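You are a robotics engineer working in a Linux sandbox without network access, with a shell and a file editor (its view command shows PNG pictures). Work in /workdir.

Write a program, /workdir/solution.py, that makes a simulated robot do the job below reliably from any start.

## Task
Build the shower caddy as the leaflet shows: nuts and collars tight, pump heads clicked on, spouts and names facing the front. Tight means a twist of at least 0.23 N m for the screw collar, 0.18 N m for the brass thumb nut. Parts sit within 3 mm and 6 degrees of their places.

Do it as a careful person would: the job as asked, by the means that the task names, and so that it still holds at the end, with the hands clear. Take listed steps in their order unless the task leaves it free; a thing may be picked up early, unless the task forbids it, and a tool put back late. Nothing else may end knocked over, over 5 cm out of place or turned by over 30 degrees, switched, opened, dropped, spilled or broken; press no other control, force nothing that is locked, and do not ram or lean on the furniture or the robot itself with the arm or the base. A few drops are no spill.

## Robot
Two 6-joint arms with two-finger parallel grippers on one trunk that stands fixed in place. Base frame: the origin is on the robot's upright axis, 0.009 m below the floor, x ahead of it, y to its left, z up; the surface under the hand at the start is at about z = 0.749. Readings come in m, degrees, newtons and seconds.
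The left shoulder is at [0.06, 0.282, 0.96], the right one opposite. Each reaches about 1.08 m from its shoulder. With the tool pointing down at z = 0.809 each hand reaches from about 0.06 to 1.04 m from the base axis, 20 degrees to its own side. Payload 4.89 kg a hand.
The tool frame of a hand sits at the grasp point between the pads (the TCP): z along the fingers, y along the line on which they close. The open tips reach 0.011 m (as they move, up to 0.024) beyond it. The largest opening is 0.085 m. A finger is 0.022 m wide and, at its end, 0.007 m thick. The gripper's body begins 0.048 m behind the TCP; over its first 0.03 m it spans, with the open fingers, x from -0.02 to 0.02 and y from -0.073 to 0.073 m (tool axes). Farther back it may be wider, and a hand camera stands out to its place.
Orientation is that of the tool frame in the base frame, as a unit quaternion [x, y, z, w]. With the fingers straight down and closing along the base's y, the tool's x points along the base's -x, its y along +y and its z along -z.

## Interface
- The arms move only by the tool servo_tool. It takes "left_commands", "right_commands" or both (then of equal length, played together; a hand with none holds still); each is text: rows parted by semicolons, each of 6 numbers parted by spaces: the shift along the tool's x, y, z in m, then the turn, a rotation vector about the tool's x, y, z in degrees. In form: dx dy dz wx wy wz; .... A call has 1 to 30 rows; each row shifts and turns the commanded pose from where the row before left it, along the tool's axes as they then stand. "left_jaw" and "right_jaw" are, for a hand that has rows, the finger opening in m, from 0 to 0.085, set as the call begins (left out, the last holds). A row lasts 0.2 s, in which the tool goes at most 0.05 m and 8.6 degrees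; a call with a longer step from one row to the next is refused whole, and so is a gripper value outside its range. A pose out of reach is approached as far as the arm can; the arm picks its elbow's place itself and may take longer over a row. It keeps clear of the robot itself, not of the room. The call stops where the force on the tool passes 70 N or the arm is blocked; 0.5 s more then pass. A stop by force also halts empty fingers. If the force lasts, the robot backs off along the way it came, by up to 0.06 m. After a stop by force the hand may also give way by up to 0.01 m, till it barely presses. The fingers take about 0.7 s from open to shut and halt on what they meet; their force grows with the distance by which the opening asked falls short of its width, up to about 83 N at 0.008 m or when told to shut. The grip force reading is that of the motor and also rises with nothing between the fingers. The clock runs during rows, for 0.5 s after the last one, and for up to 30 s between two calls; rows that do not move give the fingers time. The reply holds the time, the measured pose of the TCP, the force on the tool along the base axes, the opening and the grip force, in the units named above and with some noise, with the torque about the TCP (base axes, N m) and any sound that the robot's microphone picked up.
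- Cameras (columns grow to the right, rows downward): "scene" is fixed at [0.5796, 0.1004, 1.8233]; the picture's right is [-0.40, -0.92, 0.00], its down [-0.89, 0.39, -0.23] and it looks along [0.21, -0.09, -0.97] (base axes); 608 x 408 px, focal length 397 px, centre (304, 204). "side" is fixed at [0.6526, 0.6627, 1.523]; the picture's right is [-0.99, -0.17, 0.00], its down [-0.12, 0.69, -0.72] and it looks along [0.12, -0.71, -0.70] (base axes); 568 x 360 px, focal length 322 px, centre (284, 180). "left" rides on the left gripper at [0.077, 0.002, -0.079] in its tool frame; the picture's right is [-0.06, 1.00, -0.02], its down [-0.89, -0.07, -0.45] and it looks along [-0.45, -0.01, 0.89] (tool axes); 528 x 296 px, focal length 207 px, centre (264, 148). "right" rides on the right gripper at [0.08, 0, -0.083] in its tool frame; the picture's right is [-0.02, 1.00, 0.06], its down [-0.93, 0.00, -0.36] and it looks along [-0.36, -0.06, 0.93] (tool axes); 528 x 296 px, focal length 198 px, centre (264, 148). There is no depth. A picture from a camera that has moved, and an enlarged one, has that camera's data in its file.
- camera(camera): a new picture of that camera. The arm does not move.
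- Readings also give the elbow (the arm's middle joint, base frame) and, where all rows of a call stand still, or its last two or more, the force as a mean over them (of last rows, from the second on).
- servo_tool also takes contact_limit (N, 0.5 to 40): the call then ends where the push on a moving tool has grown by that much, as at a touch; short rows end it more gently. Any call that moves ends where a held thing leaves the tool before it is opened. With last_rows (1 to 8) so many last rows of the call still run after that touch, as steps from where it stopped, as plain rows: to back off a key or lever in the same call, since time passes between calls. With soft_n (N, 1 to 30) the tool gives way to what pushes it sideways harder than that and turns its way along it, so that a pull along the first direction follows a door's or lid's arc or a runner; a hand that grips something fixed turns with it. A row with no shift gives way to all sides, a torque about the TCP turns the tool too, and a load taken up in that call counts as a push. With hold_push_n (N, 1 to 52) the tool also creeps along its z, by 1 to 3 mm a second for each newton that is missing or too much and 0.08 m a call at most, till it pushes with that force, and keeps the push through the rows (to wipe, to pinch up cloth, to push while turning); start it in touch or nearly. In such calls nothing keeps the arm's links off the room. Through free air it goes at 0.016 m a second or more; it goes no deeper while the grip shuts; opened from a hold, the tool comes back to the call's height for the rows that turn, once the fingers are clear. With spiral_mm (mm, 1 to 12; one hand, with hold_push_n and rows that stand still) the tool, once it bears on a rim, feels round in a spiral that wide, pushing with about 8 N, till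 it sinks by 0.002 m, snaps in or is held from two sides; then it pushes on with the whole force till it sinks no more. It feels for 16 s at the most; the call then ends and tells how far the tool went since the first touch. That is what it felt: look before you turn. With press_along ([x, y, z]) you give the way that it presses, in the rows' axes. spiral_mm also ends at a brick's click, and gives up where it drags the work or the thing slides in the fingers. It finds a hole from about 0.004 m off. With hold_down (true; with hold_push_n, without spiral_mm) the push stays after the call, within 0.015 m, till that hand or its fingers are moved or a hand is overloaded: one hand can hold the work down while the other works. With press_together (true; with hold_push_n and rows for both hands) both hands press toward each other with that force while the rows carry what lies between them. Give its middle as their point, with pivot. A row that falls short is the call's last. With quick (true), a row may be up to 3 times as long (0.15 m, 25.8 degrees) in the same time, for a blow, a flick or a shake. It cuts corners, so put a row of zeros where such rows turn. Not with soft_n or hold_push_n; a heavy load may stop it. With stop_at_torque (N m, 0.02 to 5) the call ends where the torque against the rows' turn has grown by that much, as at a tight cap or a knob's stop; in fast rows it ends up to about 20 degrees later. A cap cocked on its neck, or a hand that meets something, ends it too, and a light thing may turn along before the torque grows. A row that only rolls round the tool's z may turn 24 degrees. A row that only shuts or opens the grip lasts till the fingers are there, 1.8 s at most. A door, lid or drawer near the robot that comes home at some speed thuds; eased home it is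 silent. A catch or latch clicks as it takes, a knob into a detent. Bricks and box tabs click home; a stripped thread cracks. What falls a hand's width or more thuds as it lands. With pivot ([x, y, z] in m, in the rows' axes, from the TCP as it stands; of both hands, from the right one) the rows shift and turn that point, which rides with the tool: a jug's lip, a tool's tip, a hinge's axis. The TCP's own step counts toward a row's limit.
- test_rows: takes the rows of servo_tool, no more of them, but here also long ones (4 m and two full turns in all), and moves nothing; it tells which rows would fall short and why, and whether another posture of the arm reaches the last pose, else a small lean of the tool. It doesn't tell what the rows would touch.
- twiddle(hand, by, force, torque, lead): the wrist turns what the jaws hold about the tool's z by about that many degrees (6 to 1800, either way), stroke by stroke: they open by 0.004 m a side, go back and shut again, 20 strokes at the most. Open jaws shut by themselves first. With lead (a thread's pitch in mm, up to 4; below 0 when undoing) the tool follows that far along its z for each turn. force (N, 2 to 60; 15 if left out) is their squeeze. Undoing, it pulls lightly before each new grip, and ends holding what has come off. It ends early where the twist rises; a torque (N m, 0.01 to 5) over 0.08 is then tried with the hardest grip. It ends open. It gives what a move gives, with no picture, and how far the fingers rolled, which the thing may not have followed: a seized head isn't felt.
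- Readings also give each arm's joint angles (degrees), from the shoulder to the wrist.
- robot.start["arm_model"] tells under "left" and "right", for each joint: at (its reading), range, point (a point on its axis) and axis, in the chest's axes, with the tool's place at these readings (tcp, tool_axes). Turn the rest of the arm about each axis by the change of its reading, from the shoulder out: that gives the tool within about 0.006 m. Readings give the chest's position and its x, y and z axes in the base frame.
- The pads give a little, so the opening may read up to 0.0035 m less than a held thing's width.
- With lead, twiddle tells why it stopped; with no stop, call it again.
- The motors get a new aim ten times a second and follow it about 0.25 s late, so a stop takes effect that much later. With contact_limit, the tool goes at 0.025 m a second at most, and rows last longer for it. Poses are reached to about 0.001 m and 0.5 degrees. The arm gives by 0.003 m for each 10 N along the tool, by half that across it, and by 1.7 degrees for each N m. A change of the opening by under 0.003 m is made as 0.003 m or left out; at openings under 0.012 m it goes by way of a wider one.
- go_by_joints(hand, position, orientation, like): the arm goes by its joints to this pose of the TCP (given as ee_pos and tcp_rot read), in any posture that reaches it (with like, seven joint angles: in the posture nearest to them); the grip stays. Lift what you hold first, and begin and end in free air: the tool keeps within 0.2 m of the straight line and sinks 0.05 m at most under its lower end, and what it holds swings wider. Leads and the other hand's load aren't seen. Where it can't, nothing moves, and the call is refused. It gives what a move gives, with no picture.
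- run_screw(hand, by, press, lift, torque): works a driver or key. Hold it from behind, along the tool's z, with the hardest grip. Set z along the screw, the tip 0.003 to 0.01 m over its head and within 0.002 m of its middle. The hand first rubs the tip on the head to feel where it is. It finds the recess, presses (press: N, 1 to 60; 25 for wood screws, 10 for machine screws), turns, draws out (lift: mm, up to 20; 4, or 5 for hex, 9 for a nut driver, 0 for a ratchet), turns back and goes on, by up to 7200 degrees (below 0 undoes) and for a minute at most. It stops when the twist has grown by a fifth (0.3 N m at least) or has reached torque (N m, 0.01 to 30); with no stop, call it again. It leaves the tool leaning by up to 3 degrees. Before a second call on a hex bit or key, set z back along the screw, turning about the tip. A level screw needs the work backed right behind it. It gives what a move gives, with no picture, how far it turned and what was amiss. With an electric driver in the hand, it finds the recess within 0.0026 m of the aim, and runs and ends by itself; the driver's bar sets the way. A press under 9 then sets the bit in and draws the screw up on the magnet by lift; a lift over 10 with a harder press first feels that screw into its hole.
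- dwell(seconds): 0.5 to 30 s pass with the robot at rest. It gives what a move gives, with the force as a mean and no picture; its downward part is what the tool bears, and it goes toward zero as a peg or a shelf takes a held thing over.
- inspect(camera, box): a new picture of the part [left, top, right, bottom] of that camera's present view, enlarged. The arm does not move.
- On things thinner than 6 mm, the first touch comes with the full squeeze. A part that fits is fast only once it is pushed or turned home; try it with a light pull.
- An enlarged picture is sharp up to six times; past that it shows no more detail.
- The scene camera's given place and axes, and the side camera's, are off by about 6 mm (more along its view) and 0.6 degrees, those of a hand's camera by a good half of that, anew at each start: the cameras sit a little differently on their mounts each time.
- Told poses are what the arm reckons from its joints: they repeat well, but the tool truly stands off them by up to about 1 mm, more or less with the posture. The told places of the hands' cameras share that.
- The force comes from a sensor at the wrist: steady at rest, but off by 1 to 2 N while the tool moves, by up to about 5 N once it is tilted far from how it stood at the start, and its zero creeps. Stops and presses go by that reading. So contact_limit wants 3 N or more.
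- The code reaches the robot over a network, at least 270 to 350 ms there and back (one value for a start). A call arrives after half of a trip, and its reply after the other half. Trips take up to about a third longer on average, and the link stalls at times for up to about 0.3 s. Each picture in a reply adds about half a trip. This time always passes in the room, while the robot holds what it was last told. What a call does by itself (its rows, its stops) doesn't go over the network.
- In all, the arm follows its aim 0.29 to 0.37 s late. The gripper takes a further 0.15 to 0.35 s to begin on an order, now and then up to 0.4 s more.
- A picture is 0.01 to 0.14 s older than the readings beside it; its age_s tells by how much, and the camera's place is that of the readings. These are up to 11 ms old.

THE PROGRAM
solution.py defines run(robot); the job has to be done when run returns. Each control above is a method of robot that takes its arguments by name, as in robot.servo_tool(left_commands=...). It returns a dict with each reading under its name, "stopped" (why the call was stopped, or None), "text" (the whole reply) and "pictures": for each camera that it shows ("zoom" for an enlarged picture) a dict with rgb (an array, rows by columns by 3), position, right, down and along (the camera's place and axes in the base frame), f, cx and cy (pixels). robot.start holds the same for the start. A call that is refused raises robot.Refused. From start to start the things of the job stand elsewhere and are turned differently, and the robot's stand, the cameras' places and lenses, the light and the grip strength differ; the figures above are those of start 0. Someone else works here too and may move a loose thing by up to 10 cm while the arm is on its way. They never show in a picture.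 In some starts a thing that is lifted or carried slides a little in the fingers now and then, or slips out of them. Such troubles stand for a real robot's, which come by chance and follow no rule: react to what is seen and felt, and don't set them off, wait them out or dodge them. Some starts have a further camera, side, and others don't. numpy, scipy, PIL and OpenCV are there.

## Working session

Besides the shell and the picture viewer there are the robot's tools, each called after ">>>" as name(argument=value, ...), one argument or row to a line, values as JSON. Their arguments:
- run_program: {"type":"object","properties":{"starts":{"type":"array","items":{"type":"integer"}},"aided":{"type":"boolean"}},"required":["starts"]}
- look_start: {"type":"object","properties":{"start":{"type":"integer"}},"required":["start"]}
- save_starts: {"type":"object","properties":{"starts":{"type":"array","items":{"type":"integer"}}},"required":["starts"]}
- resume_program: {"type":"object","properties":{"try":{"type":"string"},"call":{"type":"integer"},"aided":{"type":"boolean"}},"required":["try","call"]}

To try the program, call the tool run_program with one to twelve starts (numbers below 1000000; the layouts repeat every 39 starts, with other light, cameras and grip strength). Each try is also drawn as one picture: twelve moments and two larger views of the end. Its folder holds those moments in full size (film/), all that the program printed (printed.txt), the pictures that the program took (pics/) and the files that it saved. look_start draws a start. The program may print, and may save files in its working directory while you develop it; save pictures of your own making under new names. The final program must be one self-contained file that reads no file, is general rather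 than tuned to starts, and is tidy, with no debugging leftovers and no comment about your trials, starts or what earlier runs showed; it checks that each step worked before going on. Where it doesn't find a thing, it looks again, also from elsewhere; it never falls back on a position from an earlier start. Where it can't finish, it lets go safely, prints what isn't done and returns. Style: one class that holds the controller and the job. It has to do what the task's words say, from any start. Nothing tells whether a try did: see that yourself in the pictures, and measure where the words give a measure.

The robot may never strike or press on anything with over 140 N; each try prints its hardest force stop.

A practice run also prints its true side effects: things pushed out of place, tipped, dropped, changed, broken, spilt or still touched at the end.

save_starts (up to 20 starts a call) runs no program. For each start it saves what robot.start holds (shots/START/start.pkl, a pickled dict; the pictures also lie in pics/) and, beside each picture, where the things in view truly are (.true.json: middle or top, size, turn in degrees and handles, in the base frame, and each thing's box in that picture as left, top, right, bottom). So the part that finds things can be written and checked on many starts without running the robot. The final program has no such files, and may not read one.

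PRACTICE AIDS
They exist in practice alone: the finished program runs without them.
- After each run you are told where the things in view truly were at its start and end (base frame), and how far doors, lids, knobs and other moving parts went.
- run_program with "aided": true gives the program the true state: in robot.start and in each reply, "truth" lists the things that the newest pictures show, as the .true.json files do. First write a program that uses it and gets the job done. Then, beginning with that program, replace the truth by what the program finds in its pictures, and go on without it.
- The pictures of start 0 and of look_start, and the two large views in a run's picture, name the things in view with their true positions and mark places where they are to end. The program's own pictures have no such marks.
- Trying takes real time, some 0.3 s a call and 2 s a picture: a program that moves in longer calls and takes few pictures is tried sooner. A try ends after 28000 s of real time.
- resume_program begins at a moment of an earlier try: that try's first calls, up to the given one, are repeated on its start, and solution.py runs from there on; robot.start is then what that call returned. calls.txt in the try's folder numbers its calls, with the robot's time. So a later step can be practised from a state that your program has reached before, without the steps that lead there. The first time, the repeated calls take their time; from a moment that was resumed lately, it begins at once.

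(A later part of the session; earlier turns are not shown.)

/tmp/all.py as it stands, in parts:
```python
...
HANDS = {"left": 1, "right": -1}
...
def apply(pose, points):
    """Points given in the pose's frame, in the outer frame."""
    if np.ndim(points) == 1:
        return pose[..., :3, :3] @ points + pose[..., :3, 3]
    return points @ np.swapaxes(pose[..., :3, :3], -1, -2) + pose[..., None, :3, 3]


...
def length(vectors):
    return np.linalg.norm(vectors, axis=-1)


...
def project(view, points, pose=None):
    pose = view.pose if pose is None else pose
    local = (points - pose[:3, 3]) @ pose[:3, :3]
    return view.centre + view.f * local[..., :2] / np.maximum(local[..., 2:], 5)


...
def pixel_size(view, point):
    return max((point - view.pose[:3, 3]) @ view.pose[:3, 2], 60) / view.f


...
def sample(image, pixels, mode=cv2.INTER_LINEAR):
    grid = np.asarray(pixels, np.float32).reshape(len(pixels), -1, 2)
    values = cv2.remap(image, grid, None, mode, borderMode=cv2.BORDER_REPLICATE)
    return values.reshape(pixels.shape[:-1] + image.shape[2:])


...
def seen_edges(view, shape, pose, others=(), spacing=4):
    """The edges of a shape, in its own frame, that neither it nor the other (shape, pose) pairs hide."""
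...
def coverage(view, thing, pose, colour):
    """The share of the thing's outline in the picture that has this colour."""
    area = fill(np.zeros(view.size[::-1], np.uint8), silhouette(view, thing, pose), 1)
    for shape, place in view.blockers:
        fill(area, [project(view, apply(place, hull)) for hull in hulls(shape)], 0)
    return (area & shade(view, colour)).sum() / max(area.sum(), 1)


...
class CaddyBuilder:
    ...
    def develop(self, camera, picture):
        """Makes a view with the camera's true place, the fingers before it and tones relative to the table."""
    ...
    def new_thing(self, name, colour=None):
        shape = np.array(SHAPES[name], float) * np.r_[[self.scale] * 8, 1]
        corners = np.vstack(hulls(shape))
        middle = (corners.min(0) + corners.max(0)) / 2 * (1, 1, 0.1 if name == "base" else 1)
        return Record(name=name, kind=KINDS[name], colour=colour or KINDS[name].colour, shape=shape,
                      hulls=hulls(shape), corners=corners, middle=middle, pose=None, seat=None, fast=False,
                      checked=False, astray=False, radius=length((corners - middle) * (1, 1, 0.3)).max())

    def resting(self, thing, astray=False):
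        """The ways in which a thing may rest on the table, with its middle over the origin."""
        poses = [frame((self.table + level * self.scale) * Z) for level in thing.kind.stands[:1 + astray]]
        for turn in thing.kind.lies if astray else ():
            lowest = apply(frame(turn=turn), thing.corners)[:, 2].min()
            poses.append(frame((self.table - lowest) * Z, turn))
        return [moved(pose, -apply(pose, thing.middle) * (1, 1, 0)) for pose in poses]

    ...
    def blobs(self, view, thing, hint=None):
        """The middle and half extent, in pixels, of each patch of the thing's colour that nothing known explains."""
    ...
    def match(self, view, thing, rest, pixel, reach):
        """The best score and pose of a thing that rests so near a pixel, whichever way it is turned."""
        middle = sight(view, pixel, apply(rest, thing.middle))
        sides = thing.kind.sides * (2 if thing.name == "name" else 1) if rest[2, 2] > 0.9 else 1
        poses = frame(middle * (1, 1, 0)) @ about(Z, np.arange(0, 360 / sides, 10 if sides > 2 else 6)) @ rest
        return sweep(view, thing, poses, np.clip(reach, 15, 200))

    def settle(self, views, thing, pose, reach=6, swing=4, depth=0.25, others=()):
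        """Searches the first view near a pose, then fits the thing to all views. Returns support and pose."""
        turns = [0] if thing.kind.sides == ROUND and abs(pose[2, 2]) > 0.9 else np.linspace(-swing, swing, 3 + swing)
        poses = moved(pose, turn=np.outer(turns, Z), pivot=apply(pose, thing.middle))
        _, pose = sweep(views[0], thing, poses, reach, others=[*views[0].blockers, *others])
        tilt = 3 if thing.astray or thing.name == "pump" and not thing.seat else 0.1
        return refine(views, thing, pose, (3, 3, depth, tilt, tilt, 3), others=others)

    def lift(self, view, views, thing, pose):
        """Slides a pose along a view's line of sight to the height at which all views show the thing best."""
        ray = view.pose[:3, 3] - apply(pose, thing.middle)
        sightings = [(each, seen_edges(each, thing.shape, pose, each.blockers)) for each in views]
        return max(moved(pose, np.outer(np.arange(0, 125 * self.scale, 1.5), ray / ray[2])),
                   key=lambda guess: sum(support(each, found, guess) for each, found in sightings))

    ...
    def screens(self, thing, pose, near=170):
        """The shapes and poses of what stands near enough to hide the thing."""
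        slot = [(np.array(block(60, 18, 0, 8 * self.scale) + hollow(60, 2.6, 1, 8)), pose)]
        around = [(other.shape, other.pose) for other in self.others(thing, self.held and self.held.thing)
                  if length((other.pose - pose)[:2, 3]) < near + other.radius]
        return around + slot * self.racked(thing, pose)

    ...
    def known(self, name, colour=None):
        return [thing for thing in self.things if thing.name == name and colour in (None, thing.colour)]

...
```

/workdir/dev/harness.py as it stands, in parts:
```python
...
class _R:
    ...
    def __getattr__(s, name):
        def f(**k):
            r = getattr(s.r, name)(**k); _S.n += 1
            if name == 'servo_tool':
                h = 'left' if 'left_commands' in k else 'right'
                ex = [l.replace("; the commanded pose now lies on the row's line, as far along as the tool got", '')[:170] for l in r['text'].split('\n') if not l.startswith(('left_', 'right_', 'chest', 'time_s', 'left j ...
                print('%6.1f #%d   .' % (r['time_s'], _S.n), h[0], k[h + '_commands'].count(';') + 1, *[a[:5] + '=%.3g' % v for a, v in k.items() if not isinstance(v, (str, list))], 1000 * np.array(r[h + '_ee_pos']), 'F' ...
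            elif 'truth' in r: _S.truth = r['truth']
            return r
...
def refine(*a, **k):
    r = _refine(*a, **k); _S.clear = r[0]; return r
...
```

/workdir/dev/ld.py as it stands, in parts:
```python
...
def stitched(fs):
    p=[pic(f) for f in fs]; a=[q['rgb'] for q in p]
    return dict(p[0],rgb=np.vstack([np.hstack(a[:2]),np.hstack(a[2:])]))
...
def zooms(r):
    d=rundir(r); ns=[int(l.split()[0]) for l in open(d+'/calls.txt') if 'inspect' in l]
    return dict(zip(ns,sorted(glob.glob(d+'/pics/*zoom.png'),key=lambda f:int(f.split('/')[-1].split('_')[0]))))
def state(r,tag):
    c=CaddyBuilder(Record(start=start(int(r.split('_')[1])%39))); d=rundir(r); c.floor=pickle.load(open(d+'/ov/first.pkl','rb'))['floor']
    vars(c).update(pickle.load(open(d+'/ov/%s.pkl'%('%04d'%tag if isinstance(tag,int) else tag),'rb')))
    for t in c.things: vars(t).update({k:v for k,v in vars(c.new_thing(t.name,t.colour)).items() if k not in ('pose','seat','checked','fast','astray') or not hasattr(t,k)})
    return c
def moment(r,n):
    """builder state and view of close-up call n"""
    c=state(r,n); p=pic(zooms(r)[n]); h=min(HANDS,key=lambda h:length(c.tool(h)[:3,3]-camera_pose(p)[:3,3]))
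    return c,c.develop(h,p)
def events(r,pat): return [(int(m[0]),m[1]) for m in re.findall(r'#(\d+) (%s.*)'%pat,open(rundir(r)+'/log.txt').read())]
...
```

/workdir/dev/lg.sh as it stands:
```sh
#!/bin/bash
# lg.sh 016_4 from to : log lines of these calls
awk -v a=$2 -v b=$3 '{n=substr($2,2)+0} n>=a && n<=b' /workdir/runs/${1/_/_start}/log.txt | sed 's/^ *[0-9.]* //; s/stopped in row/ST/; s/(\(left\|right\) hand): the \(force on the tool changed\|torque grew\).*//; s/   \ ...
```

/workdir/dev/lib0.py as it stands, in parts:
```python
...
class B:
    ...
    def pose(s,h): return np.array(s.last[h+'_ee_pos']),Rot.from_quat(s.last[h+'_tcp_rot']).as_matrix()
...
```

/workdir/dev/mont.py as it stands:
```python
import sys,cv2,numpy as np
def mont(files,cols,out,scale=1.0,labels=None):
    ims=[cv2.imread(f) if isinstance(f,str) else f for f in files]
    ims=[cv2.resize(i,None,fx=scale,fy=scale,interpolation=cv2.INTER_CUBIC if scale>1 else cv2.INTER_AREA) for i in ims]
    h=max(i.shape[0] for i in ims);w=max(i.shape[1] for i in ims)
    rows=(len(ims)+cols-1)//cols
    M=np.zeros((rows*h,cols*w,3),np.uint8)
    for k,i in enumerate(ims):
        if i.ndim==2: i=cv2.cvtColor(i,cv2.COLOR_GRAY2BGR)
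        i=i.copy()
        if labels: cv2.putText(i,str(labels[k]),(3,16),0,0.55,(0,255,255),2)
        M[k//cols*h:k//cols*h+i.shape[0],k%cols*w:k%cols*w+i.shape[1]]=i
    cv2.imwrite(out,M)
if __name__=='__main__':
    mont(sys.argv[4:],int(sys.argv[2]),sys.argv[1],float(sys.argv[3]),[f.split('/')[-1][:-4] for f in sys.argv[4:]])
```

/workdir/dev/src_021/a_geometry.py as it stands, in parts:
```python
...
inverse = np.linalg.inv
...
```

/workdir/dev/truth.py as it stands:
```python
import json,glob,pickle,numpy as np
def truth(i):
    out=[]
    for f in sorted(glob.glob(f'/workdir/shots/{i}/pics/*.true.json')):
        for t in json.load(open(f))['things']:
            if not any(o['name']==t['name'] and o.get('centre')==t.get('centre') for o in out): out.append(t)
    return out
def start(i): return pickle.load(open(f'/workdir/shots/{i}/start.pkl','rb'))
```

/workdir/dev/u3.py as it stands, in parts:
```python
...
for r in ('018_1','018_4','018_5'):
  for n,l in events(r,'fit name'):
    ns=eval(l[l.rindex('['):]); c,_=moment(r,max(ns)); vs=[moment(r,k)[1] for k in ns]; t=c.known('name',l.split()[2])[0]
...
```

```bash
cd /workdir/dev && ./lg.sh 023_19 32 41 200; echo; ./lg.sh 023_19 250 268 200; grep -l "left the tool" ../runs/0{13,14,15,16,17,18,19,20,21}_*/log.txt
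```

```text
#32 LOOK s=1.0714 z=750.3 missing []
#32 BASE [873.1 24.4 750.3] h-88.9 t0.0 -> None
#32 == STEP tray None [0. -25.1 6. ] real 79 cpu 28
#32 HOVER tray light [638.8 -15.1 750.4] h88.1 t0.0 left tilt -5 closing 270 90 at [0. 0. 17.1] cost 5
#33 l 25 left_=0.0526 [579.5 -12.1 896.6] F [0.6 -0.1 0.4] T 0.01 0.05 -0.01 gap 52.4 0 e90 s-65
#35 l 4 [638. -12.6 895.4] F [0. 0. 0.] T -0.03 -0.01 -0.01 gap 52.4 0 e81 s-67
#36 fit tray light 0.90 [638.4 -13.7 752.1] h88.6 t0.0 moved [-0.4 1.4 1.6] [-0. -0. 0.6] [36, 34]
#37 l 5 [639.3 -12.5 809.1] F [0.3 -0.5 0.4] T 0.07 0.02 0.0 gap 52.4 0 e84 s-67
#38 l 5 conta=6 [638.3 -11.9 788.8] F [0.5 -0.3 0.2] T 0.05 0.06 0.0 gap 52.4 0 e86 s-67
#38 feel False [-0.2 0. -0.8]
#39 l 1 left_=0.0341 [638.3 -11.6 789.2] F [1. -0.4 0.1] T 0.05 0.13 -0.02 gap 32.5 0 e86 s-67 ST 1 (left hand): the held thing left the tool; the commanded pose is now the measured one
#39 !!! take RuntimeError('ST 1 (left hand): the held thing left the tool; the commanded pose is now the measured one')
#40 l 1 left_=0.0415 [638.5 -11.9 789.6] F [1.2 -0.2 1.5] T 0.02 0.03 -0.03 gap 41.7 1 e86 s-67
#41 l 3 [638.1 -11.6 818.9] F [0.4 -0.4 -0.4] T 0.05 0.05 -0.03 gap 41.7 0 e85 s-67

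#250 l 17 left_=0.059 [677.8 21.1 914.9] F [0.3 -0.4 0.3] T 0.03 0.03 0.02 gap 59.2 0 e45 s-39
#252 l 4 [732.9 40.7 915.6] F [-0.3 -0.7 0.5] T 0.05 -0.04 -0.04 gap 59.2 0 e32 s-42
#253 fit plate light 0.93 [733.7 42.6 755.4] h108.0 t1.7 moved [0.2 -0.1 -0.7] [0.1 -0.4 0. ] [253, 251]
#254 l 6 [735. 38.8 801. ] F [-0.1 -0.9 1. ] T 0.05 -0.03 0.0 gap 59.2 0 e40 s-41
#255 l 6 conta=6 [734.2 39.2 780.3] F [0. -0.5 0.8] T 0.0 0.01 -0.01 gap 59.2 0 e43 s-41
#255 feel False [0.2 -0.2 -0.4]
#256 l 1 left_=0.0393 [734.2 39.2 780.6] F [0. -0.6 1.3] T -0.01 -0.01 -0.01 gap 45.2 52 e43 s-41
#257 l 28 [841.5 26.1 925.9] F [0.3 -0.2 -2.4] T -0.06 0.01 -0.01 gap 44.0 49 e52 s102
#259 l 4 [900.6 29.1 925.4] F [0.4 -0.3 -2.1] T -0.02 0.01 -0.03 gap 44.0 49 e31 s102
#260 grip plate 0.75 foot [0.5 0.3 0.5] [-0.1 -0.6 0.2]
#261 l 1 [902. 28.6 919.6] F [0.8 2. -0.5] T 0.16 0.08 -0.06 gap 44.0 49 e30 s102
#262 l 16 conta=4 [901.9 28.7 919.5] F [0.9 0.7 -0.1] T 0.13 0.07 -0.05 gap 44.0 49 e31 s102 ST 3 
#262 feel True [0.4 -0.5 30.2]
#263 l 16 conta=8 [902.4 29.3 918.6] F [0.6 2.5 -2.8] T -0.04 0.05 -0.06 gap 44.0 49 e31 s102 ST 5 
#263 feel True [0.5 0.6 29.3]
#264 l 2 [902. 29.8 920. ] F [1.8 5.2 -2.8] T 0.11 0.07 -0.2 gap 44.0 49 e31 s102
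#265 l 16 conta=4 [901.6 28.9 917.4] F [1.3 4.2 -2.9] T 0.17 0.15 -0.09 gap 44.0 49 e31 s102 ST 5 
#265 feel True [0.1 -0.3 28.1]
#266 l 15 conta=8 [900. 26.7 906.8] F [1. -0.6 -0.6] T -0.01 0.11 -0.08 gap 39.6 0 e32 s102 ST 9 (left hand): the held thing left the tool; the commanded pose is now the measured one
#266 !!! feel RuntimeError('the plate has slipped out of the fingers')
#266 feel None [-1.6 -2.2 17.5]
#267 l 1 left_=0.0486 [900. 26.8 906.6] F [1. -0.4 -0.5] T -0.02 0.11 -0.08 gap 48.8 0 e32 s102
#268 l 3 [900. 26.9 936.9] F [0.8 -0.4 -0.6] T -0.04 0.07 -0.06 gap 48.8 0 e29 s102
../runs/014_start6/log.txt
../runs/021_start25/log.txt
```

```bash
cd /workdir/dev && cat ld.py; cat ../src/c_vision.py
```

```text
import os; os.environ['OMP_NUM_THREADS']=os.environ['OPENBLAS_NUM_THREADS']='1'
import json,glob,sys,re,pickle,time
sys.path.insert(0,'/workdir/dev')
_src=''.join(open(f).read() for f in sorted(glob.glob('/workdir/src/*.py'))); open('/tmp/all.py','w').write(_src); exec(compile(_src,'/tmp/all.py','exec')); cv2.setNumThreads(0)
from truth import truth,start
from mont import mont
np.set_printoptions(precision=2,suppress=True,linewidth=170)
def pic(f):
    j=json.load(open(f[:-3]+'json')); j['rgb']=cv2.imread(f)[...,::-1].copy(); return j
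def stitched(fs):
    p=[pic(f) for f in fs]; a=[q['rgb'] for q in p]
    return dict(p[0],rgb=np.vstack([np.hstack(a[:2]),np.hstack(a[2:])]))
def toolpose(r,h): return frame(1000*np.array(r[h+'_ee_pos']),Rotation.from_quat(r[h+'_tcp_rot']).as_rotvec(degrees=True))
def mount(i,h): s=start(i); return inverse(toolpose(s,h))@camera_pose(s['pictures'][h])
def survey_pics(i):
    fs=sorted(glob.glob(f'/workdir/runs/012_start{i}/pics/*zoom.png'))
    return [(c,stitched(fs[4*k:4*k+4])) for k,c in enumerate(['left','right']*3+['scene'])]
def show(v,sets,k=1.,gam=.42):
    im=cv2.resize((255*v.light[...,::-1]**gam).clip(0,255).astype('u1'),None,fx=k,fy=k,interpolation=cv2.INTER_CUBIC)
    for P,c in zip(sets,itertools.cycle([(0,0,255),(0,255,0),(255,0,255),(0,255,255)])):
        for u in project(v,P):
            if abs(u).max()<3000: cv2.circle(im,tuple(np.round(((u+.5)*k-.5)*16).astype(int)),10,c,-1,cv2.LINE_AA,4)
    return im
def rundir(r): return '/workdir/runs/'+r.replace('_','_start',1)
def zooms(r):
    d=rundir(r); ns=[int(l.split()[0]) for l in open(d+'/calls.txt') if 'inspect' in l]
    return dict(zip(ns,sorted(glob.glob(d+'/pics/*zoom.png'),key=lambda f:int(f.split('/')[-1].split('_')[0]))))
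def state(r,tag):
    c=CaddyBuilder(Record(start=start(int(r.split('_')[1])%39))); d=rundir(r); c.floor=pickle.load(open(d+'/ov/first.pkl','rb'))['floor']
    vars(c).update(pickle.load(open(d+'/ov/%s.pkl'%('%04d'%tag if isinstance(tag,int) else tag),'rb')))
    for t in c.things: vars(t).update({k:v for k,v in vars(c.new_thing(t.name,t.colour)).items() if k not in ('pose','seat','checked','fast','astray') or not hasattr(t,k)})
    return c
def moment(r,n):
    """builder state and view of close-up call n"""
    c=state(r,n); p=pic(zooms(r)[n]); h=min(HANDS,key=lambda h:length(c.tool(h)[:3,3]-camera_pose(p)[:3,3]))
    return c,c.develop(h,p)
def events(r,pat): return [(int(m[0]),m[1]) for m in re.findall(r'#(\d+) (%s.*)'%pat,open(rundir(r)+'/log.txt').read())]
def over(v,items,k=1.5,txt=''):
    im=show(v,[apply(P,seen_edges(v,t.shape,P,v.blockers+o,5)[:,:3]) for t,P,o in items],k); cv2.putText(im,txt,(4,20),0,.7,(0,255,255),2); return im
def first_views(r,c):
    fs=list(zooms(r).values())[:28]; ps=[(cam,stitched(fs[4*k:4*k+4])) for k,cam in enumerate(['left','right']*3+['scene'])]
    return [c.develop(*p) for p in ps[-1:]+ps[:-1]]


# ---------------------------------------------------------------- pictures

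def camera_pose(picture):
    axes = np.array([picture["right"], picture["down"], picture["along"]]).T
    return frame(1000 * np.asarray(picture["position"]), np.degrees(Rotation.from_matrix(axes).as_rotvec()))


def new_view(camera, picture):
    """A picture with its camera data, its log colours and the direction of its edges at every pixel."""
    light = cv2.GaussianBlur((picture["rgb"].astype(np.float32) / 255) ** 2.2, (0, 0), 0.7)
    gx, gy = (cv2.Sobel(perceived(light), -1, i, 1 - i, scale=1 / 8) for i in (1, 0))
    xx, xy, yy = (cv2.GaussianBlur(g.sum(2), (0, 0), 0.8) for g in (gx * gx, gx * gy, gy * gy))
    noise = float(np.percentile((xx + yy)[::3, ::3], 30)) + 0.05
    r, g, b = np.moveaxis(np.log(255 * light ** (1 / 2.2) + 4), -1, 0)
    told = camera_pose(picture)
    return Record(camera=camera, light=light, tone=np.dstack([r - b, g - (r + b) / 2, (r + g + b) / 3]),
                  grain=np.dstack([xx - yy, 2 * xy]) / (xx + yy + 4 * noise)[..., None], noise=noise ** 0.5,
                  told=told, pose=told, f=picture["f"], centre=np.array([picture["cx"], picture["cy"]]) - 0.5,
                  size=np.array(light.shape[1::-1]), tool=None, blockers=[], masks={}, heed=None)


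def perceived(light):
    return 255 * (np.maximum(light, 0) + 0.001) ** 0.25


def shade(view, colour):
    """The pixels of a colour. Tones are redness, greenness and brightness relative to the table."""
    if colour not in view.masks:
        red, green, bright = np.moveaxis(view.tone, -1, 0)
        warm = red - 0.36
        redder, greener = red - view.wood[0], green - view.wood[1]
        grey = (abs(warm) < 0.21) & (abs(green) < 0.09)
        view.masks = {name: mask.astype(np.uint8) for name, mask in {
            "table": (abs(red - 0.02) < 0.13) & (abs(green) < 0.06) & (abs(bright + 0.1) < 0.6),
            "light": grey & (bright > -0.15),
            "dark": (grey & (bright < 0.05)) | ((warm < 0) & (abs(green) < 0.09) & (bright < -0.7)),
            "green": (green > 0.12) & (green > 0.55 * warm),
            "pink": (green < -0.06) & (greener < -0.13) & (redder < 0.05) & (warm > 0.03),
            "orange": (redder > 0.12) & (greener < 0.32 * redder - 0.06),
            "brass": (warm > 0.2) & (greener > 0.13 * redder + 0.035) & (green < 0.7 * warm),
            "wood": (abs(redder) < 0.22) & (abs(greener - 0.2 * redder) < 0.045),
        }.items()}
    return view.masks[colour]


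def focused(view, thing, pose):
    """A near view of a name plate with those edges played down that do not border on its colour."""
    size = thing.radius / pixel_size(view, pose[:3, 3])
    if thing.name != "name" or size < 55 or shade(view, thing.colour).sum() < 0.04 * size ** 2:
        return view
    heed = 0.1 + 0.9 * cv2.dilate(shade(view, thing.colour), np.ones((7, 7))).astype(np.float32)
    return Record(**dict(vars(view), grain=view.grain * heed[..., None], heed=heed))


def project(view, points, pose=None):
    pose = view.pose if pose is None else pose
    local = (points - pose[:3, 3]) @ pose[:3, :3]
    return view.centre + view.f * local[..., :2] / np.maximum(local[..., 2:], 5)


def sight(view, pixel, through, normal=Z):
    """Where a pixel's ray meets the plane through a point."""
    ray = view.pose[:3, :3] @ np.r_[(pixel - view.centre) / view.f, 1]
    return view.pose[:3, 3] + ray * ((through - view.pose[:3, 3]) @ normal) / (ray @ normal)


def pixel_size(view, point):
    return max((point - view.pose[:3, 3]) @ view.pose[:3, 2], 60) / view.f


def within(view, pixels, margin=2):
    return np.all((pixels >= margin) & (pixels <= view.size - 1 - margin), axis=-1)


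def sample(image, pixels, mode=cv2.INTER_LINEAR):
    grid = np.asarray(pixels, np.float32).reshape(len(pixels), -1, 2)
    values = cv2.remap(image, grid, None, mode, borderMode=cv2.BORDER_REPLICATE)
    return values.reshape(pixels.shape[:-1] + image.shape[2:])


def fill(canvas, outlines, value):
    """Paints the convex hull of each set of pixels."""
    for pixels in outlines:
        corners = np.round(16 * np.clip(pixels, -9000, 9000)).astype(np.int32)
        cv2.fillConvexPoly(canvas, cv2.convexHull(corners), value, shift=4)
    return canvas


def seen_edges(view, shape, pose, others=(), spacing=4):
    """The edges of a shape, in its own frame, that neither it nor the other (shape, pose) pairs hide."""
    eye = view.pose[:3, 3]
    middle = apply(pose, Z * shape[:, 5].max() / 2)
    found = edges(shape, apply(inverse(pose), eye), max(spacing * pixel_size(view, middle), 0.4))
    found = found[within(view, project(view, apply(pose, found[:, :3])))]
    for body, place in [(shape, pose), *others]:
        back = inverse(place)
        found = found[~hidden(body, apply(back @ pose, found[:, :3]), apply(back, eye))]
    return found


def edge_pixels(view, found, pose, camera=None):
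    """Where edge points fall in a view, and their normals there."""
    pixels = project(view, apply(pose, found[:, :3]), camera)
    along = unit(project(view, apply(pose, found[:, :3] + 0.1 * found[:, 3:]), camera) - pixels)
    return pixels, along[:, ::-1] * (-1, 1)


def doubled(normals):
    return np.c_[normals[:, 0] ** 2 - normals[:, 1] ** 2, 2 * normals[:, 0] * normals[:, 1]]


def support(view, found, pose):
    """From 0 to 1: how well the picture shows these edges."""
    if len(found) < 12:
        return 0.0
    pixels, normals = edge_pixels(view, found, pose)
    return float(np.mean((sample(view.grain, pixels) * doubled(normals)).sum(1)))


def nearest_edges(view, pixels, normals, spread):
    """How far along its normal the picture's edge lies from each pixel, and how clear that edge is."""
    offsets = np.arange(-2.5 * spread - 1, 2.5 * spread + 1.01, 0.25)
    lines = pixels[:, None] + offsets[:, None] * normals[:, None]
    beside = (normals[:, ::-1] * (-1.5, 1.5))[:, None]
    profile = sum(sample(view.light, lines + k * beside, cv2.INTER_CUBIC) for k in (-1, 0, 1)) / 3
    slope, contrast = (length(ndimage.gaussian_filter1d(p, 2, axis=1, order=1))
                       for p in (profile, 4 * perceived(profile) / view.noise))
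    if view.heed is not None:
        contrast *= sample(view.heed, lines) ** 2
    peaks = (slope == ndimage.maximum_filter1d(slope, 15, axis=1)) & (contrast > 1.5)
    score = (peaks * contrast ** 0.7 * np.exp(-0.5 * (offsets / spread) ** 2))[:, 1:-1]
    best, rows = score.argmax(1) + 1, np.arange(len(pixels))
    before, peak, after = (slope[rows, best + k] for k in (-1, 0, 1))
    between = np.clip(0.5 * (before - after) / np.minimum(before - 2 * peak + after, -1e-12), -1, 1)
    return offsets[best] + 0.25 * between, score.any(1) * np.minimum(contrast[rows, best] / 6, 1)


def adjust(sightings, place, sigmas, spreads):
    """Fits parameters with these prior sigmas to the (view, edges) sightings.

    place(x) gives, for each sighting, the pose of its edges and the pose of its camera.
    """
    sigmas = np.asarray(sigmas, float)
    x = np.zeros(len(sigmas))

    def pixels_at(values):
        return np.vstack([project(view, apply(pose, found[:, :3]), camera)
                          for (view, found), (pose, camera) in zip(sightings, place(values * sigmas))])

    start = pixels_at(x)
    motion = np.stack([100 * (pixels_at(step) - start) for step in 0.01 * np.eye(len(x))], axis=-1)
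    for spread in spreads:
        misses, normals, weights = [], [], []
        for (view, found), (pose, camera) in zip(sightings, place(x * sigmas)):
            pixels, across = edge_pixels(view, found, pose, camera)
            miss, clear = nearest_edges(view, pixels, across, spread)
            misses.append(miss)
            normals.append(across)
            weights.append(clear * min(1, 40 / len(clear)))
        misses, weights = np.concatenate(misses), np.concatenate(weights)
        slopes = (motion * np.vstack(normals)[..., None]).sum(1)
        step = np.zeros(len(x))
        for _ in range(6):
            trust = weights / (1 + ((misses - slopes @ step) / (0.5 * spread)) ** 2) / spread ** 2
            step = np.linalg.solve((slopes.T * trust) @ slopes + np.eye(len(x)), slopes.T @ (trust * misses) - x)
        x += step
    return x * sigmas


def silhouette(view, thing, pose):
    return [project(view, apply(pose, hull)) for hull in thing.hulls]


def sweep(view, thing, poses, reach, normal=Z, others=()):
    """Slides the thing, in each of the poses, over the picture. Returns the best score and pose."""
    view, size = focused(view, thing, poses[0]), pixel_size(view, apply(poses[0], thing.middle))
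    cell = max(1.0, np.clip(reach / 8, thing.radius / 120, thing.radius / 20) / size)
    colour = shade(view, thing.colour).astype(np.float32) - shade(view, "table")
    evidence = cv2.resize(np.dstack([view.grain * max(1, 0.6 * cell), colour]).astype(np.float32), None,
                          fx=1 / cell, fy=1 / cell, interpolation=cv2.INTER_AREA)
    span = int(reach / size / cell) + 1
    evidence = np.pad(cv2.GaussianBlur(evidence, (0, 0), 0.7), ((span, span + 2), (span, span + 2), (0, 0)))
    best = (-1.0, poses[0])
    for pose in poses:
        found = seen_edges(view, thing.shape, pose, others, 2 * cell)
        if len(found) < 12:
            continue
        pixels, normals = edge_pixels(view, found, pose)
        cells = ((pixels + 0.5) / cell).astype(int)
        low, high = cells.min(0), cells.max(0) + 1
        lines = np.zeros((*(high - low)[::-1], 2), np.float32)
        np.add.at(lines, tuple((cells - low).T[::-1]), doubled(normals) / len(cells))
        area = fill(np.zeros(lines.shape[:2], np.float32),
                    [(outline + 0.5) / cell - 0.5 - low for outline in silhouette(view, thing, pose)], 1)
        area *= fill(np.zeros_like(area), [(pixels + 0.5) / cell - 0.5 - low], 1)
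        template = np.dstack([lines, 0.5 * area / max(area.sum(), 1)]).astype(np.float32)
        window = evidence[low[1]:high[1] + 2 * span, low[0]:high[0] + 2 * span]
        _, score, _, where = cv2.minMaxLoc(cv2.matchTemplate(window, template, cv2.TM_CCORR))
        if score > best[0]:
            anchor = apply(pose, found[:, :3].mean(0))
            there = sight(view, project(view, anchor) + (np.array(where) - span) * cell, anchor, normal)
            best = (score, moved(pose, there - anchor))
    return best


def refine(views, thing, pose, sigmas, axes=np.eye(3), pivot=None, others=()):
    """Fits the thing's edges to the views, free by sigmas along and about the axes. Returns support and pose."""
    pivot = apply(pose, thing.middle) if pivot is None else pivot
    views = [focused(view, thing, pose) for view in views]
    for spreads in ((4, 3, 2, 2), (1.5, 1, 1, 0.7)):
        sightings = [(view, seen_edges(view, thing.shape, pose, [*view.blockers, *others])) for view in views]
        sightings = [(view, found) for view, found in sightings if len(found) >= 12]
        if not sightings:
            return 0.0, pose

        def place(x, start=pose, count=len(sightings)):
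            grown = frame(thing.middle) @ np.diag([1 + x[6]] * 3 + [1]) @ frame(-thing.middle)
            return [(moved(start, axes @ x[:3], axes @ x[3:6], pivot) @ grown, None)] * count

        pose = place(np.r_[adjust(sightings, place, (*sigmas, 0.01 if len(views) > 1 else 0.003), spreads)[:6], 0])[0][0]
    return np.average([support(view, found, pose) for view, found in sightings],
                      weights=[len(found) for _, found in sightings]), pose


def coverage(view, thing, pose, colour):
    """The share of the thing's outline in the picture that has this colour."""
    area = fill(np.zeros(view.size[::-1], np.uint8), silhouette(view, thing, pose), 1)
    for shape, place in view.blockers:
        fill(area, [project(view, apply(place, hull)) for hull in hulls(shape)], 0)
    return (area & shade(view, colour)).sum() / max(area.sum(), 1)


def pad_edges(opening):
    """The clearest edges of the two finger pads, in the tool's frame."""
    lines = [((11, 1.6, -35), (11, 1.6, -5)), ((11, 6.65, -35), (11, 6.65, -5)), ((11, 2, -37.5), (11, 6.5, -37.5)),
             ((-11, 0, -30), (-11, 0, -5)), ((-7, 0, 0), (7, 0, 0))]
    return np.vstack([trace((np.array(line) + (0, opening / 2, tip(opening))) * (1, side, 1), 1)
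                      for line in lines for side in (1, -1)])
```

```bash
cd /workdir/dev && cat >> ld.py <<'E'
def review_views(r,n):
    """state before the review that began after call n, and its survey"""
    c=state(r,'pre%04d'%n); z=zooms(r); fs=[z[k] for k in sorted(z) if k>n][:28]
    for h in HANDS: c.reading[h+'_finger_gap']=.085
    ps=[(cam,stitched(fs[4*k:4*k+4])) for k,cam in enumerate(['left','right']*3+['scene'])]
    return c,[c.develop(*p) for p in ps[-1:]+ps[:-1]]
def crop(v,point,half,items=(),out=330,txt=''):
    u=project(v,np.array(point,float)); h=half/pixel_size(v,np.array(point,float)); k=out/2/h
    M=np.array([[k,0,out/2-k*u[0]],[0,k,out/2-k*u[1]]]); im=cv2.warpAffine((255*v.light[...,::-1]**.45).clip(0,255).astype('u1'),M,(out,out),flags=cv2.INTER_CUBIC)
    for (t,P),col in zip(items,itertools.cycle([(0,0,255),(0,200,0),(255,0,255)])):
        for q in project(v,apply(P,seen_edges(v,t.shape,P,v.blockers,4/k*1.2)[:,:3]))@M[:,:2].T+M[:,2]: cv2.circle(im,tuple(np.round(q*16).astype(int)),8,col,-1,cv2.LINE_AA,4)
    cv2.putText(im,txt,(4,16),0,.5,(0,255,255),1); return im
E
ls ../runs/023_start{15,16,17,19}/ov/pre*; python3 - <<'E'
from ld import *
ims=[]
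for r,n,p in (('023_19',420,(794,62,769)),('023_17',313,(967,-32,749)),('023_15',205,(758,-45,750))):
    try: c,V=review_views(r,n)
    except Exception as e: print(e); continue
    for i in (0,1,2): ims.append(crop(V[i],p,150,txt=r+' '+str(i)))
mont(ims,3,'../view/a.png',1)
E
```

```text
../runs/023_start15/ov/pre0032.pkl
../runs/023_start15/ov/pre0105.pkl
../runs/023_start15/ov/pre0205.pkl
../runs/023_start15/ov/pre0243.pkl
../runs/023_start16/ov/pre0073.pkl
../runs/023_start16/ov/pre0124.pkl
../runs/023_start17/ov/pre0061.pkl
../runs/023_start17/ov/pre0161.pkl
../runs/023_start17/ov/pre0229.pkl
../runs/023_start17/ov/pre0315.pkl
../runs/023_start17/ov/pre0389.pkl
../runs/023_start17/ov/pre0427.pkl
../runs/023_start19/ov/pre0041.pkl
../runs/023_start19/ov/pre0106.pkl
../runs/023_start19/ov/pre0209.pkl
../runs/023_start19/ov/pre0268.pkl
../runs/023_start19/ov/pre0357.pkl
../runs/023_start19/ov/pre0420.pkl
../runs/023_start19/ov/pre0490.pkl
../runs/023_start19/ov/pre0522.pkl
[Errno 2] No such file or directory: '/workdir/runs/023_start17/ov/pre0313.pkl'
```

View /workdir/view/a.png

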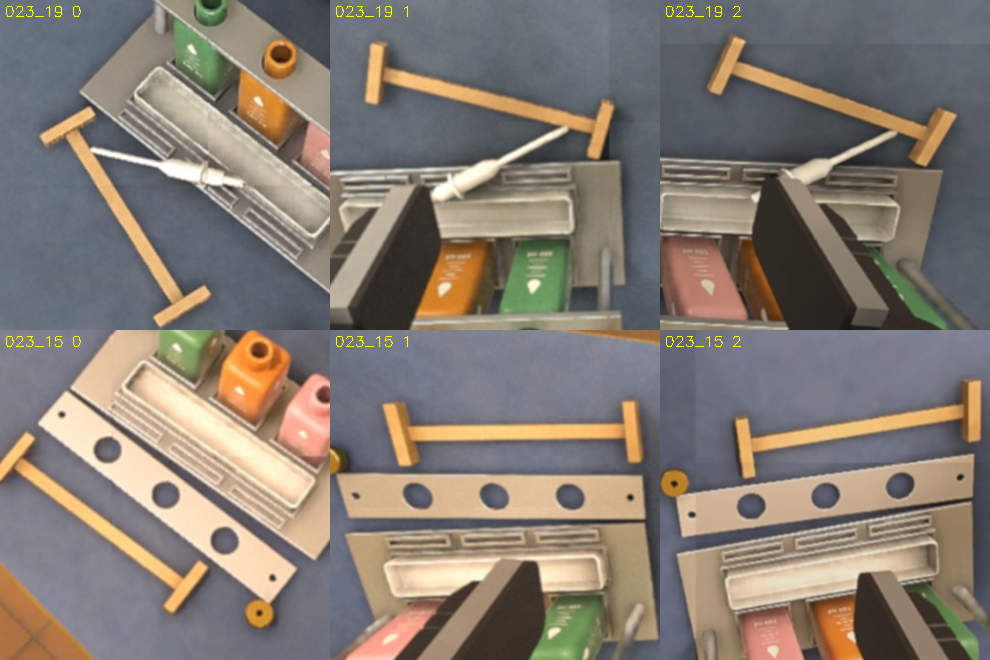

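```bash
cd /workdir/dev && python3 - <<'E'
from ld import *
for r,n,p in (('023_19',420,(794,62,769)),('023_17',389,(967,-32,749))):
    c,V=review_views(r,n); t=c.new_thing('pump'); t.astray=True; c.things=[x for x in c.things if not x.astray]; print(r,c.lost)
    for v in V[:3]:
        t0=time.time(); B=c.blobs(v,t,c.lost)
        for px,reach in B:
            s,P=c.match(v,t,c.resting(t,True)[-1],px,reach); m=apply(P,t.middle)
            if length(m-p)>60: continue
            c1,P1=c.settle([v],t,P); P2=c.lift(v,V,t,P1); c3,P3=refine(V,t,P2,(3,3,3,6,6,4)); c4,P4=refine(V,t,P3,(3,3,3,6,6,4),others=c.screens(t,P3))
            print(' ',len(B),'%.0f'%reach,'%.2f'%s,m,'%.2f %.2f %.2f'%(c1,c3,c4),apply(P2,t.middle),apply(P4,t.middle),P4[:3,2],'cov %.2f'%max(coverage(e,t,P4,'light') for e in V))
        print('  t %.1f'%(time.time()-t0))
E
```

```text
023_19 [886.89 -95.7  780.34]
  3 29 0.86 [817.98  97.61 759.59] 0.31 0.30 -0.01 [816.11  95.83 759.58] [819.9   98.19 748.49] [-0.31  0.93  0.21] cov 0.99
  t 1.4
  5 25 0.68 [804.07  97.25 759.59] 0.27 0.28 0.16 [805.43  98.89 761.09] [808.17  96.1  755.37] [0.02 1.   0.07] cov 1.00
  t 2.0
  5 24 0.79 [804.04  90.9  759.59] 0.38 0.28 0.26 [772.7   49.84 822.56] [775.31  47.48 815.04] [-0.05  1.    0.08] cov 0.81
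  t 1.9
023_17 [954.98   5.48 770.88]
  13 12 0.30 [946.26 -65.69 749.24] 0.06 0.19 0.31 [945.48 -59.21 771.74] [944.87 -54.7  770.01] [0.05 0.97 0.25] cov 0.63
  t 4.2
  t 1.4
  3 31 0.74 [965.17 -41.29 749.24] 0.33 0.16 0.16 [858.33 -77.15 869.22] [861.24 -76.41 867.71] [0.34 0.94 0.08] cov 0.73
  t 1.4
```

```bash
cd /workdir/dev && python3 - <<'E'
from ld import *
for d in sorted(glob.glob('/workdir/runs/0[12]*_start*/log.txt')):
    L=open(d).read(); m=re.search(r'LOOK s=([\d.]+) z=([\d.]+)',L)
    if not m or int(d.split('/')[3][:3])<19: continue
    s,z=float(m[1]),float(m[2])
    for h in re.finditer(r'HOVER tray.*?tilt (-?\d+).*?at \[(.*?)\].*\n(?:.*\n){2,3}.*fit tray light ([\d.]+) \[.*?([\d.]+) *\].*\n(?:.*\n){3}.*_=([\d.]+) \[.*?([\d.]+) *\] F.*gap ([\d.]+) (\d+)',L):
        print(d.split('/')[3],'s%.2f'%s,'tilt',h[1],'fitz %.1f'%(float(h[4])-z),'tcp-top %.1f'%(float(h[6])-z-18*s),'w %.1f asked %.1f gap'%(36*s,1000*float(h[5])),h[7],h[8])
c=state('023_19','first'); print([t.pose[:3,3] for t in c.known('nut')])
E
./lg.sh 014_6 0 9999 | grep -B3 -A1 "left the tool" | cut -c1-210;  ./lg.sh 021_25 0 9999 220 | grep -E "HOVER|left the tool|grip " | cut -c1-150
```

```text
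019_start11 s1.08 tilt -5 fitz 1.0 tcp-top 20.9 w 38.9 asked 34.4 gap 38.8 18
019_start13 s0.94 tilt 0 fitz -0.4 tcp-top 18.6 w 33.9 asked 29.4 gap 34.0 19
021_start33 s0.94 tilt 0 fitz 0.1 tcp-top 19.7 w 33.9 asked 29.8 gap 34.0 24
023_start16 s1.08 tilt 0 fitz 1.3 tcp-top 18.6 w 38.9 asked 34.4 gap 38.7 31
023_start17 s0.97 tilt 0 fitz 0.2 tcp-top 18.6 w 34.9 asked 30.4 gap 34.8 23
023_start19 s1.07 tilt -5 fitz 1.8 tcp-top 19.6 w 38.6 asked 34.1 gap 32.5 0
023_start19 s1.07 tilt 0 fitz 0.4 tcp-top 18.4 w 38.6 asked 34.1 gap 38.8 42
[array([ 643.34, -241.52,  750.93]), array([886.98, 364.79, 750.34])]
#101 r 6 conta=6 [749.2 -36.6 780.8] F [0.5 -0.1 -1.1] T 0.04 0.09 0.02 gap 55.0 0 e81 s-74
#101 feel False [-0.3 0.4 -0.3]
#102 r 1 right=0.0334 [749.1 -36.6 781. ] F [0.7 -0.3 -0.6] T 0.02 0.1 0.02 gap 41.3 91 e81 s-74
#103 r 12 [909.3 -43.7 911.3] F [0.4 0.4 -1.2] T -0.04 0.06 0.01 gap 33.9 0 e30 s-79 ST 12 (right hand): the held thing left the tool; the commanded pose is now the measu
#103 !!! insert RuntimeError('ST 12 (right hand): the held thing left the tool; the commanded pose is now the measured one')
#104 r 1 right=0.0429 [909.2 -43.6 911.4] F [0.3 1. -1.3] T -0.09 0.07 0.01 gap 42.9 0 e30 s-79
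#32 HOVER tray light [699.3 105.9 731.5] h96.4 t0.0 right tilt 0 closing 90 90 at [0. 0. 14.9] cost 1
#40 r 23 [733.8 -41.2 801.1] F [-0.7 -0.1 0.2] T 0.01 -0.09 0.01 gap 28.8 0 e71 s-50 ST 8 (right hand): the held thing left the tool; the commanded po
#83 HOVER tray light [725.8 18.7 740.2] h78.2 t5.7 right tilt 0 closing 90 90 at [0. 0. 14.9] cost 4
#133 HOVER tray light [722.5 19.5 740.4] h77.6 t5.8 right tilt 0 closing 90 90 at [0. 0. 14.9] cost 4
#142 grip tray 0.85 foot [0.3 -0.1 0.1] [0. 0.4 -0.1]
#159 HOVER tray light [816. -408. 731.2] h0.0 t0.0 right tilt 0 closing 90 270 at [0. 0. 14.9] cost 1
#171 grip tray 0.84 foot [0.1 0.2 0.1] [-0. 0.2 -0.2]
#178 HOVER bottle green [864.1 542.7 731.1] h40.4 t0.1 left tilt 0 closing 90 180 at [0. 0. 105.3] cost 0
#190 grip bottle 0.78 foot [-0.9 0. -0.3] [-0. -0.2 0. ]
#197 HOVER bottle orange [879.5 367.6 731. ] h51.8 t0.1 left tilt 0 closing 0 180 at [0. 0. 105.3] cost 1
#208 grip bottle 0.79 foot [-0.1 -0.2 -0.1] [0.1 -0.2 -0.6]
#215 HOVER bottle pink [965.6 348.8 731.2] h9.7 t0.0 left tilt -10 closing 90 180 at [0. 0. 105.3] cost 6
#224 grip bottle 0.70 foot [0.9 0.2 -0.2] [0. 0.2 0.2]
#231 HOVER plate light [810. 26.9 743. ] h93.5 t0.0 right tilt -20 closing 90 270 at [-65.2 0. 3.3] cost 25
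#243 grip plate 0.83 foot [-0.4 0.4 0.8] [-0.1 0.5 -0.3]
#250 HOVER nut brass [771.1 357.2 731.1] h-0.3 t0.0 left tilt 0 closing 130 170 at [0. 0. 9.3] cost 0
#259 l 12 [729.2 292.3 871.2] F [0.2 -0.1 -0.6] T 0.03 0.02 -0.01 gap 12.0 0 e88 s3 heard: thud ST 10 (left hand): the held thing left the tool; the c
#306 HOVER nut brass [708.3 -60.1 732.5] h-0.4 t1.0 right tilt -15 closing 140 210 at [0. 0. 9.3] cost 9
#317 grip nut 0.81 foot [-0.2 -0. 0.1] [0. -0.5 0. ]
#364 TIGHT False grip 24 0.0 0.11 0.16 0.19 0.2 0.15 0.15 0.09 0.08 0.07 0.03 0.06 0.12 0.17 0.2 0.17
#371 TIGHT True grip 37 0.0 0.24 0.28 0.27
#378 HOVER collar dark [740.6 -250.1 730.7] h0.5 t0.0 right tilt 0 closing 90 90 at [0. 0. 7.5] cost 0
#388 grip collar 0.81 foot [0.2 -0. 0.1] [0.1 0.3 -0. ]
#392 HOVER collar dark [720. -252. 731.2] h0.0 t0.0 right tilt 0 closing 90 90 at [0. 0. 7.5] cost 0
#401 grip collar 0.80 foot [0.1 -0. 0.1] [0. 0.3 -0. ]
#405 HOVER collar dark [720. -252. 731.2] h0.0 t0.0 right tilt 0 closing 90 90 at [0. 0. 7.5] cost 0
#414 grip collar 0.80 foot [0.2 -0. 0.3] [-0. 0.2 -0. ]
#418 HOVER collar dark [720. -252. 731.2] h0.0 t0.0 right tilt 0 closing 90 90 at [0. 0. 7.5] cost 0
#427 grip collar 0.80 foot [0.2 -0. 0.2] [0. 0.4 0. ]
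#431 HOVER collar dark [720. -252. 731.2] h0.0 t0.0 right tilt 0 closing 90 90 at [0. 0. 7.5] cost 0
#440 grip collar 0.81 foot [0.2 -0. 0.1] [-0. 0.2 0. ]
#444 HOVER collar dark [720. -252. 731.2] h0.0 t0.0 right tilt 0 closing 90 90 at [0. 0. 7.5] cost 0
#453 grip collar 0.81 foot [0.1 -0. 0.1] [0.1 -0. -0. ]
#457 HOVER collar dark [720. -252. 731.2] h0.0 t0.0 right tilt 0 closing 90 90 at [0. 0. 7.5] cost 0
#466 grip collar 0.80 foot [0.3 -0. 0.3] [-0. 0.2 -0. ]
#513 HOVER collar dark [720. -252. 731.2] h0.0 t0.0 right tilt 0 closing 90 90 at [0. 0. 7.5] cost 0
#522 grip collar 0.81 foot [0.1 -0.1 0. ] [-0. 0.1 -0. ]
#526 HOVER collar dark [720. -252. 731.2] h0.0 t0.0 right tilt 0 closing 90 90 at [0. 0. 7.5] cost 0
#535 grip collar 0.81 foot [-0.2 -0. 0.2] [-0. 0.3 -0. ]
#539 HOVER collar dark [720. -252. 731.2] h0.0 t0.0 right tilt 0 closing 90 90 at [0. 0. 7.5] cost 0
```

```bash
cd /workdir/dev && cp -r ../src src_023 && sed -n 1,95p ../src/a_geometry.py | grep -v '^$' && grep -n "def " ../src/a_geometry.py | tail -12
```

```text
"""Builds the shower caddy: tray, bottles, lock plate, nuts, pumps, collars, heads, name plates.
Every part has a small solid model. Parts are found by colour and outline and measured by fitting
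the model's edges to the hand cameras' pictures. Grips and paths are planned over a height map.
Lengths are in mm and angles in degrees; a pose is a 4x4 matrix in the robot's base frame.
"""
import itertools
from types import SimpleNamespace as Record
import cv2
import numpy as np
from scipy import ndimage
from scipy.spatial.transform import Rotation
X, Y, Z = np.eye(3)
HANDS = {"left": 1, "right": -1}
# ---------------------------------------------------------------- poses
def frame(shift=(0, 0, 0), turn=(0, 0, 0)):
    """The pose, or stack of poses, with this origin and rotation vector."""
    shift, turn = np.broadcast_arrays(np.asarray(shift, float), np.asarray(turn, float))
    pose = np.zeros(shift.shape[:-1] + (4, 4))
    axes = Rotation.from_rotvec(np.radians(turn).reshape(-1, 3)).as_matrix()
    pose[..., :3, :3] = axes.reshape(shift.shape[:-1] + (3, 3))
    pose[..., :3, 3] = shift
    pose[..., 3, 3] = 1
    return pose
def about(axis, angle):
    return frame(turn=np.multiply.outer(angle, axis))
def moved(pose, shift=(0, 0, 0), turn=(0, 0, 0), pivot=None):
    """The pose turned about the pivot (its own origin by default) and shifted, in base axes."""
    pivot = pose[..., :3, 3] if pivot is None else np.asarray(pivot)
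    return frame(pivot + shift, turn) @ frame(-pivot) @ pose
def apply(pose, points):
    """Points given in the pose's frame, in the outer frame."""
    if np.ndim(points) == 1:
        return pose[..., :3, :3] @ points + pose[..., :3, 3]
    return points @ np.swapaxes(pose[..., :3, :3], -1, -2) + pose[..., None, :3, 3]
def turn_between(a, b):
    """The rotation vector, in base axes, that turns pose a like pose b."""
    return np.degrees(Rotation.from_matrix(b[..., :3, :3] @ np.swapaxes(a[..., :3, :3], -1, -2)).as_rotvec())
def heading(pose):
    return np.degrees(np.arctan2(pose[..., 1, 0] - pose[..., 0, 1], pose[..., 0, 0] + pose[..., 1, 1]))
def lean(tool):
    return np.degrees(np.arccos(np.clip(-tool[..., 2, 2], -1, 1)))
def wrap(angle):
    return (angle + 180) % 360 - 180
def length(vectors):
    return np.linalg.norm(vectors, axis=-1)
def unit(vectors):
    return vectors / np.maximum(length(vectors), 1e-9)[..., None]
inverse = np.linalg.inv
# ---------------------------------------------------------------- solid models
def turned(profile, x=0, y=0, a=0, b=0, sign=1):
    """Slices of a body that stands out by each (height, radius) from a 2a by 2b rectangle.
    The sign is 1 for a solid, -1 for a hole from above and -2 for a hole from below.
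    """
    return [(x, y, a, b, z0, z1, r0, r1, sign) for (z0, r0), (z1, r1) in zip(profile, profile[1:]) if z1 > z0]
def block(a, b, z0, z1, x=0, y=0, r=0, sign=1):
    return turned([(z0, r), (z1, r)], x, y, a - r, b - r, sign)
def hollow(a, b, z0, z1, x=0, y=0, r=0):
    """A pocket that is open at the top; from height 0 it goes right through."""
    return block(a, b, z0, z1, x, y, r, -1)
87:def block(a, b, z0, z1, x=0, y=0, r=0, sign=1):
91:def hollow(a, b, z0, z1, x=0, y=0, r=0):
96:def bore(r, z0, z1, x=0):
100:def distance(shape, points):
112:def ring(x, y, a, b, z, r, corner=9):
120:def trace(line, step):
130:def hulls(shape):
136:def skin(shape, step):
145:def edges(shape, eye, step):
174:def hidden(shape, points, eye):
194:def tip(opening):
199:def finger_shape(opening):
```

```bash
cd /workdir/dev && sed -n 130,144p ../src/a_geometry.py; sed -n 194,210p ../src/a_geometry.py; python3 - <<'E'
from ld import *
ims=[]
for r in ('021_21','021_23','019_13','021_33'):
    for n,l in events(r,'fit name'):
        ns=json.loads(l[l.rindex('['):]); c,v=moment(r,ns[0]); col=l.split()[2]; t=c.known('name',col)[0]
        if not t.seat: continue
        _,P=c.settle([v],t,t.pose,5,4,.25,c.screens(t,t.pose))
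        facing=np.sign(apply(inverse(P),v.pose[:3,3])[1]); face=np.mgrid[-27:27:.2,:1,29:-1:-.2].T[:,0]+2*facing*Y
        im=(255*sample(v.light,project(v,apply(P,c.scale*face)))[...,::-1]**.45).clip(0,255).astype('u1').copy()
        for z in (7,14,21): cv2.line(im,(0,(29-z)*5),(12,(29-z)*5),(255,0,0))
        ims.append(im)
mont(ims[:9],3,'../view/a.png',1)
E
```

```text
def hulls(shape):
    """The corner points of each convex piece of a shape."""
    return [np.vstack([ring(x, y, a, b, z0, r0, 5), ring(x, y, a, b, z1, r1, 5)])
            for x, y, a, b, z0, z1, r0, r1, sign in shape if sign > 0]


def skin(shape, step):
    """Points over the sides of a shape."""
    rings = [ring(x, y, a, b, z0 + t * (z1 - z0), r0 + t * (r1 - r0), 3)
             for x, y, a, b, z0, z1, r0, r1, sign in shape if sign > 0
             for t in np.linspace(0, 1, 1 + int(np.ceil((z1 - z0) / step / 1.5)))]
    points = np.vstack(rings + [trace(line, step)[:, :3] for line in rings])
    return points[np.unique(np.round(points / (step / 3)), axis=0, return_index=True)[1]]


def tip(opening):
    """How far the fingertips reach beyond the TCP at this opening."""
    return np.sqrt(57 ** 2 - (opening / 2 - 5.5) ** 2) - 32.4


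def finger_shape(opening):
    end, inner = tip(opening), opening / 2
    steps = [(11, 0, 7.5, 0, 37.5), (9, 7.5, 13, 6.5, 38), (14, 0, 20, 38, 43), (19, 0, 33, 43, 48 + end)]
    return np.array([piece for side in (1, -1) for a, y0, y1, near, far in steps
                     for piece in block(a, (y1 - y0) / 2, end - far, end - near, y=side * (inner + (y0 + y1) / 2))])


HAND_SHAPE = np.array(block(20, 71, -100, -48) + block(38, 38, -300, -72, r=38)
                      + block(14, 20, -120, -83, x=-43) + block(14, 14, -112, -81, x=82) + block(18, 7, -125, -100, x=55))
```

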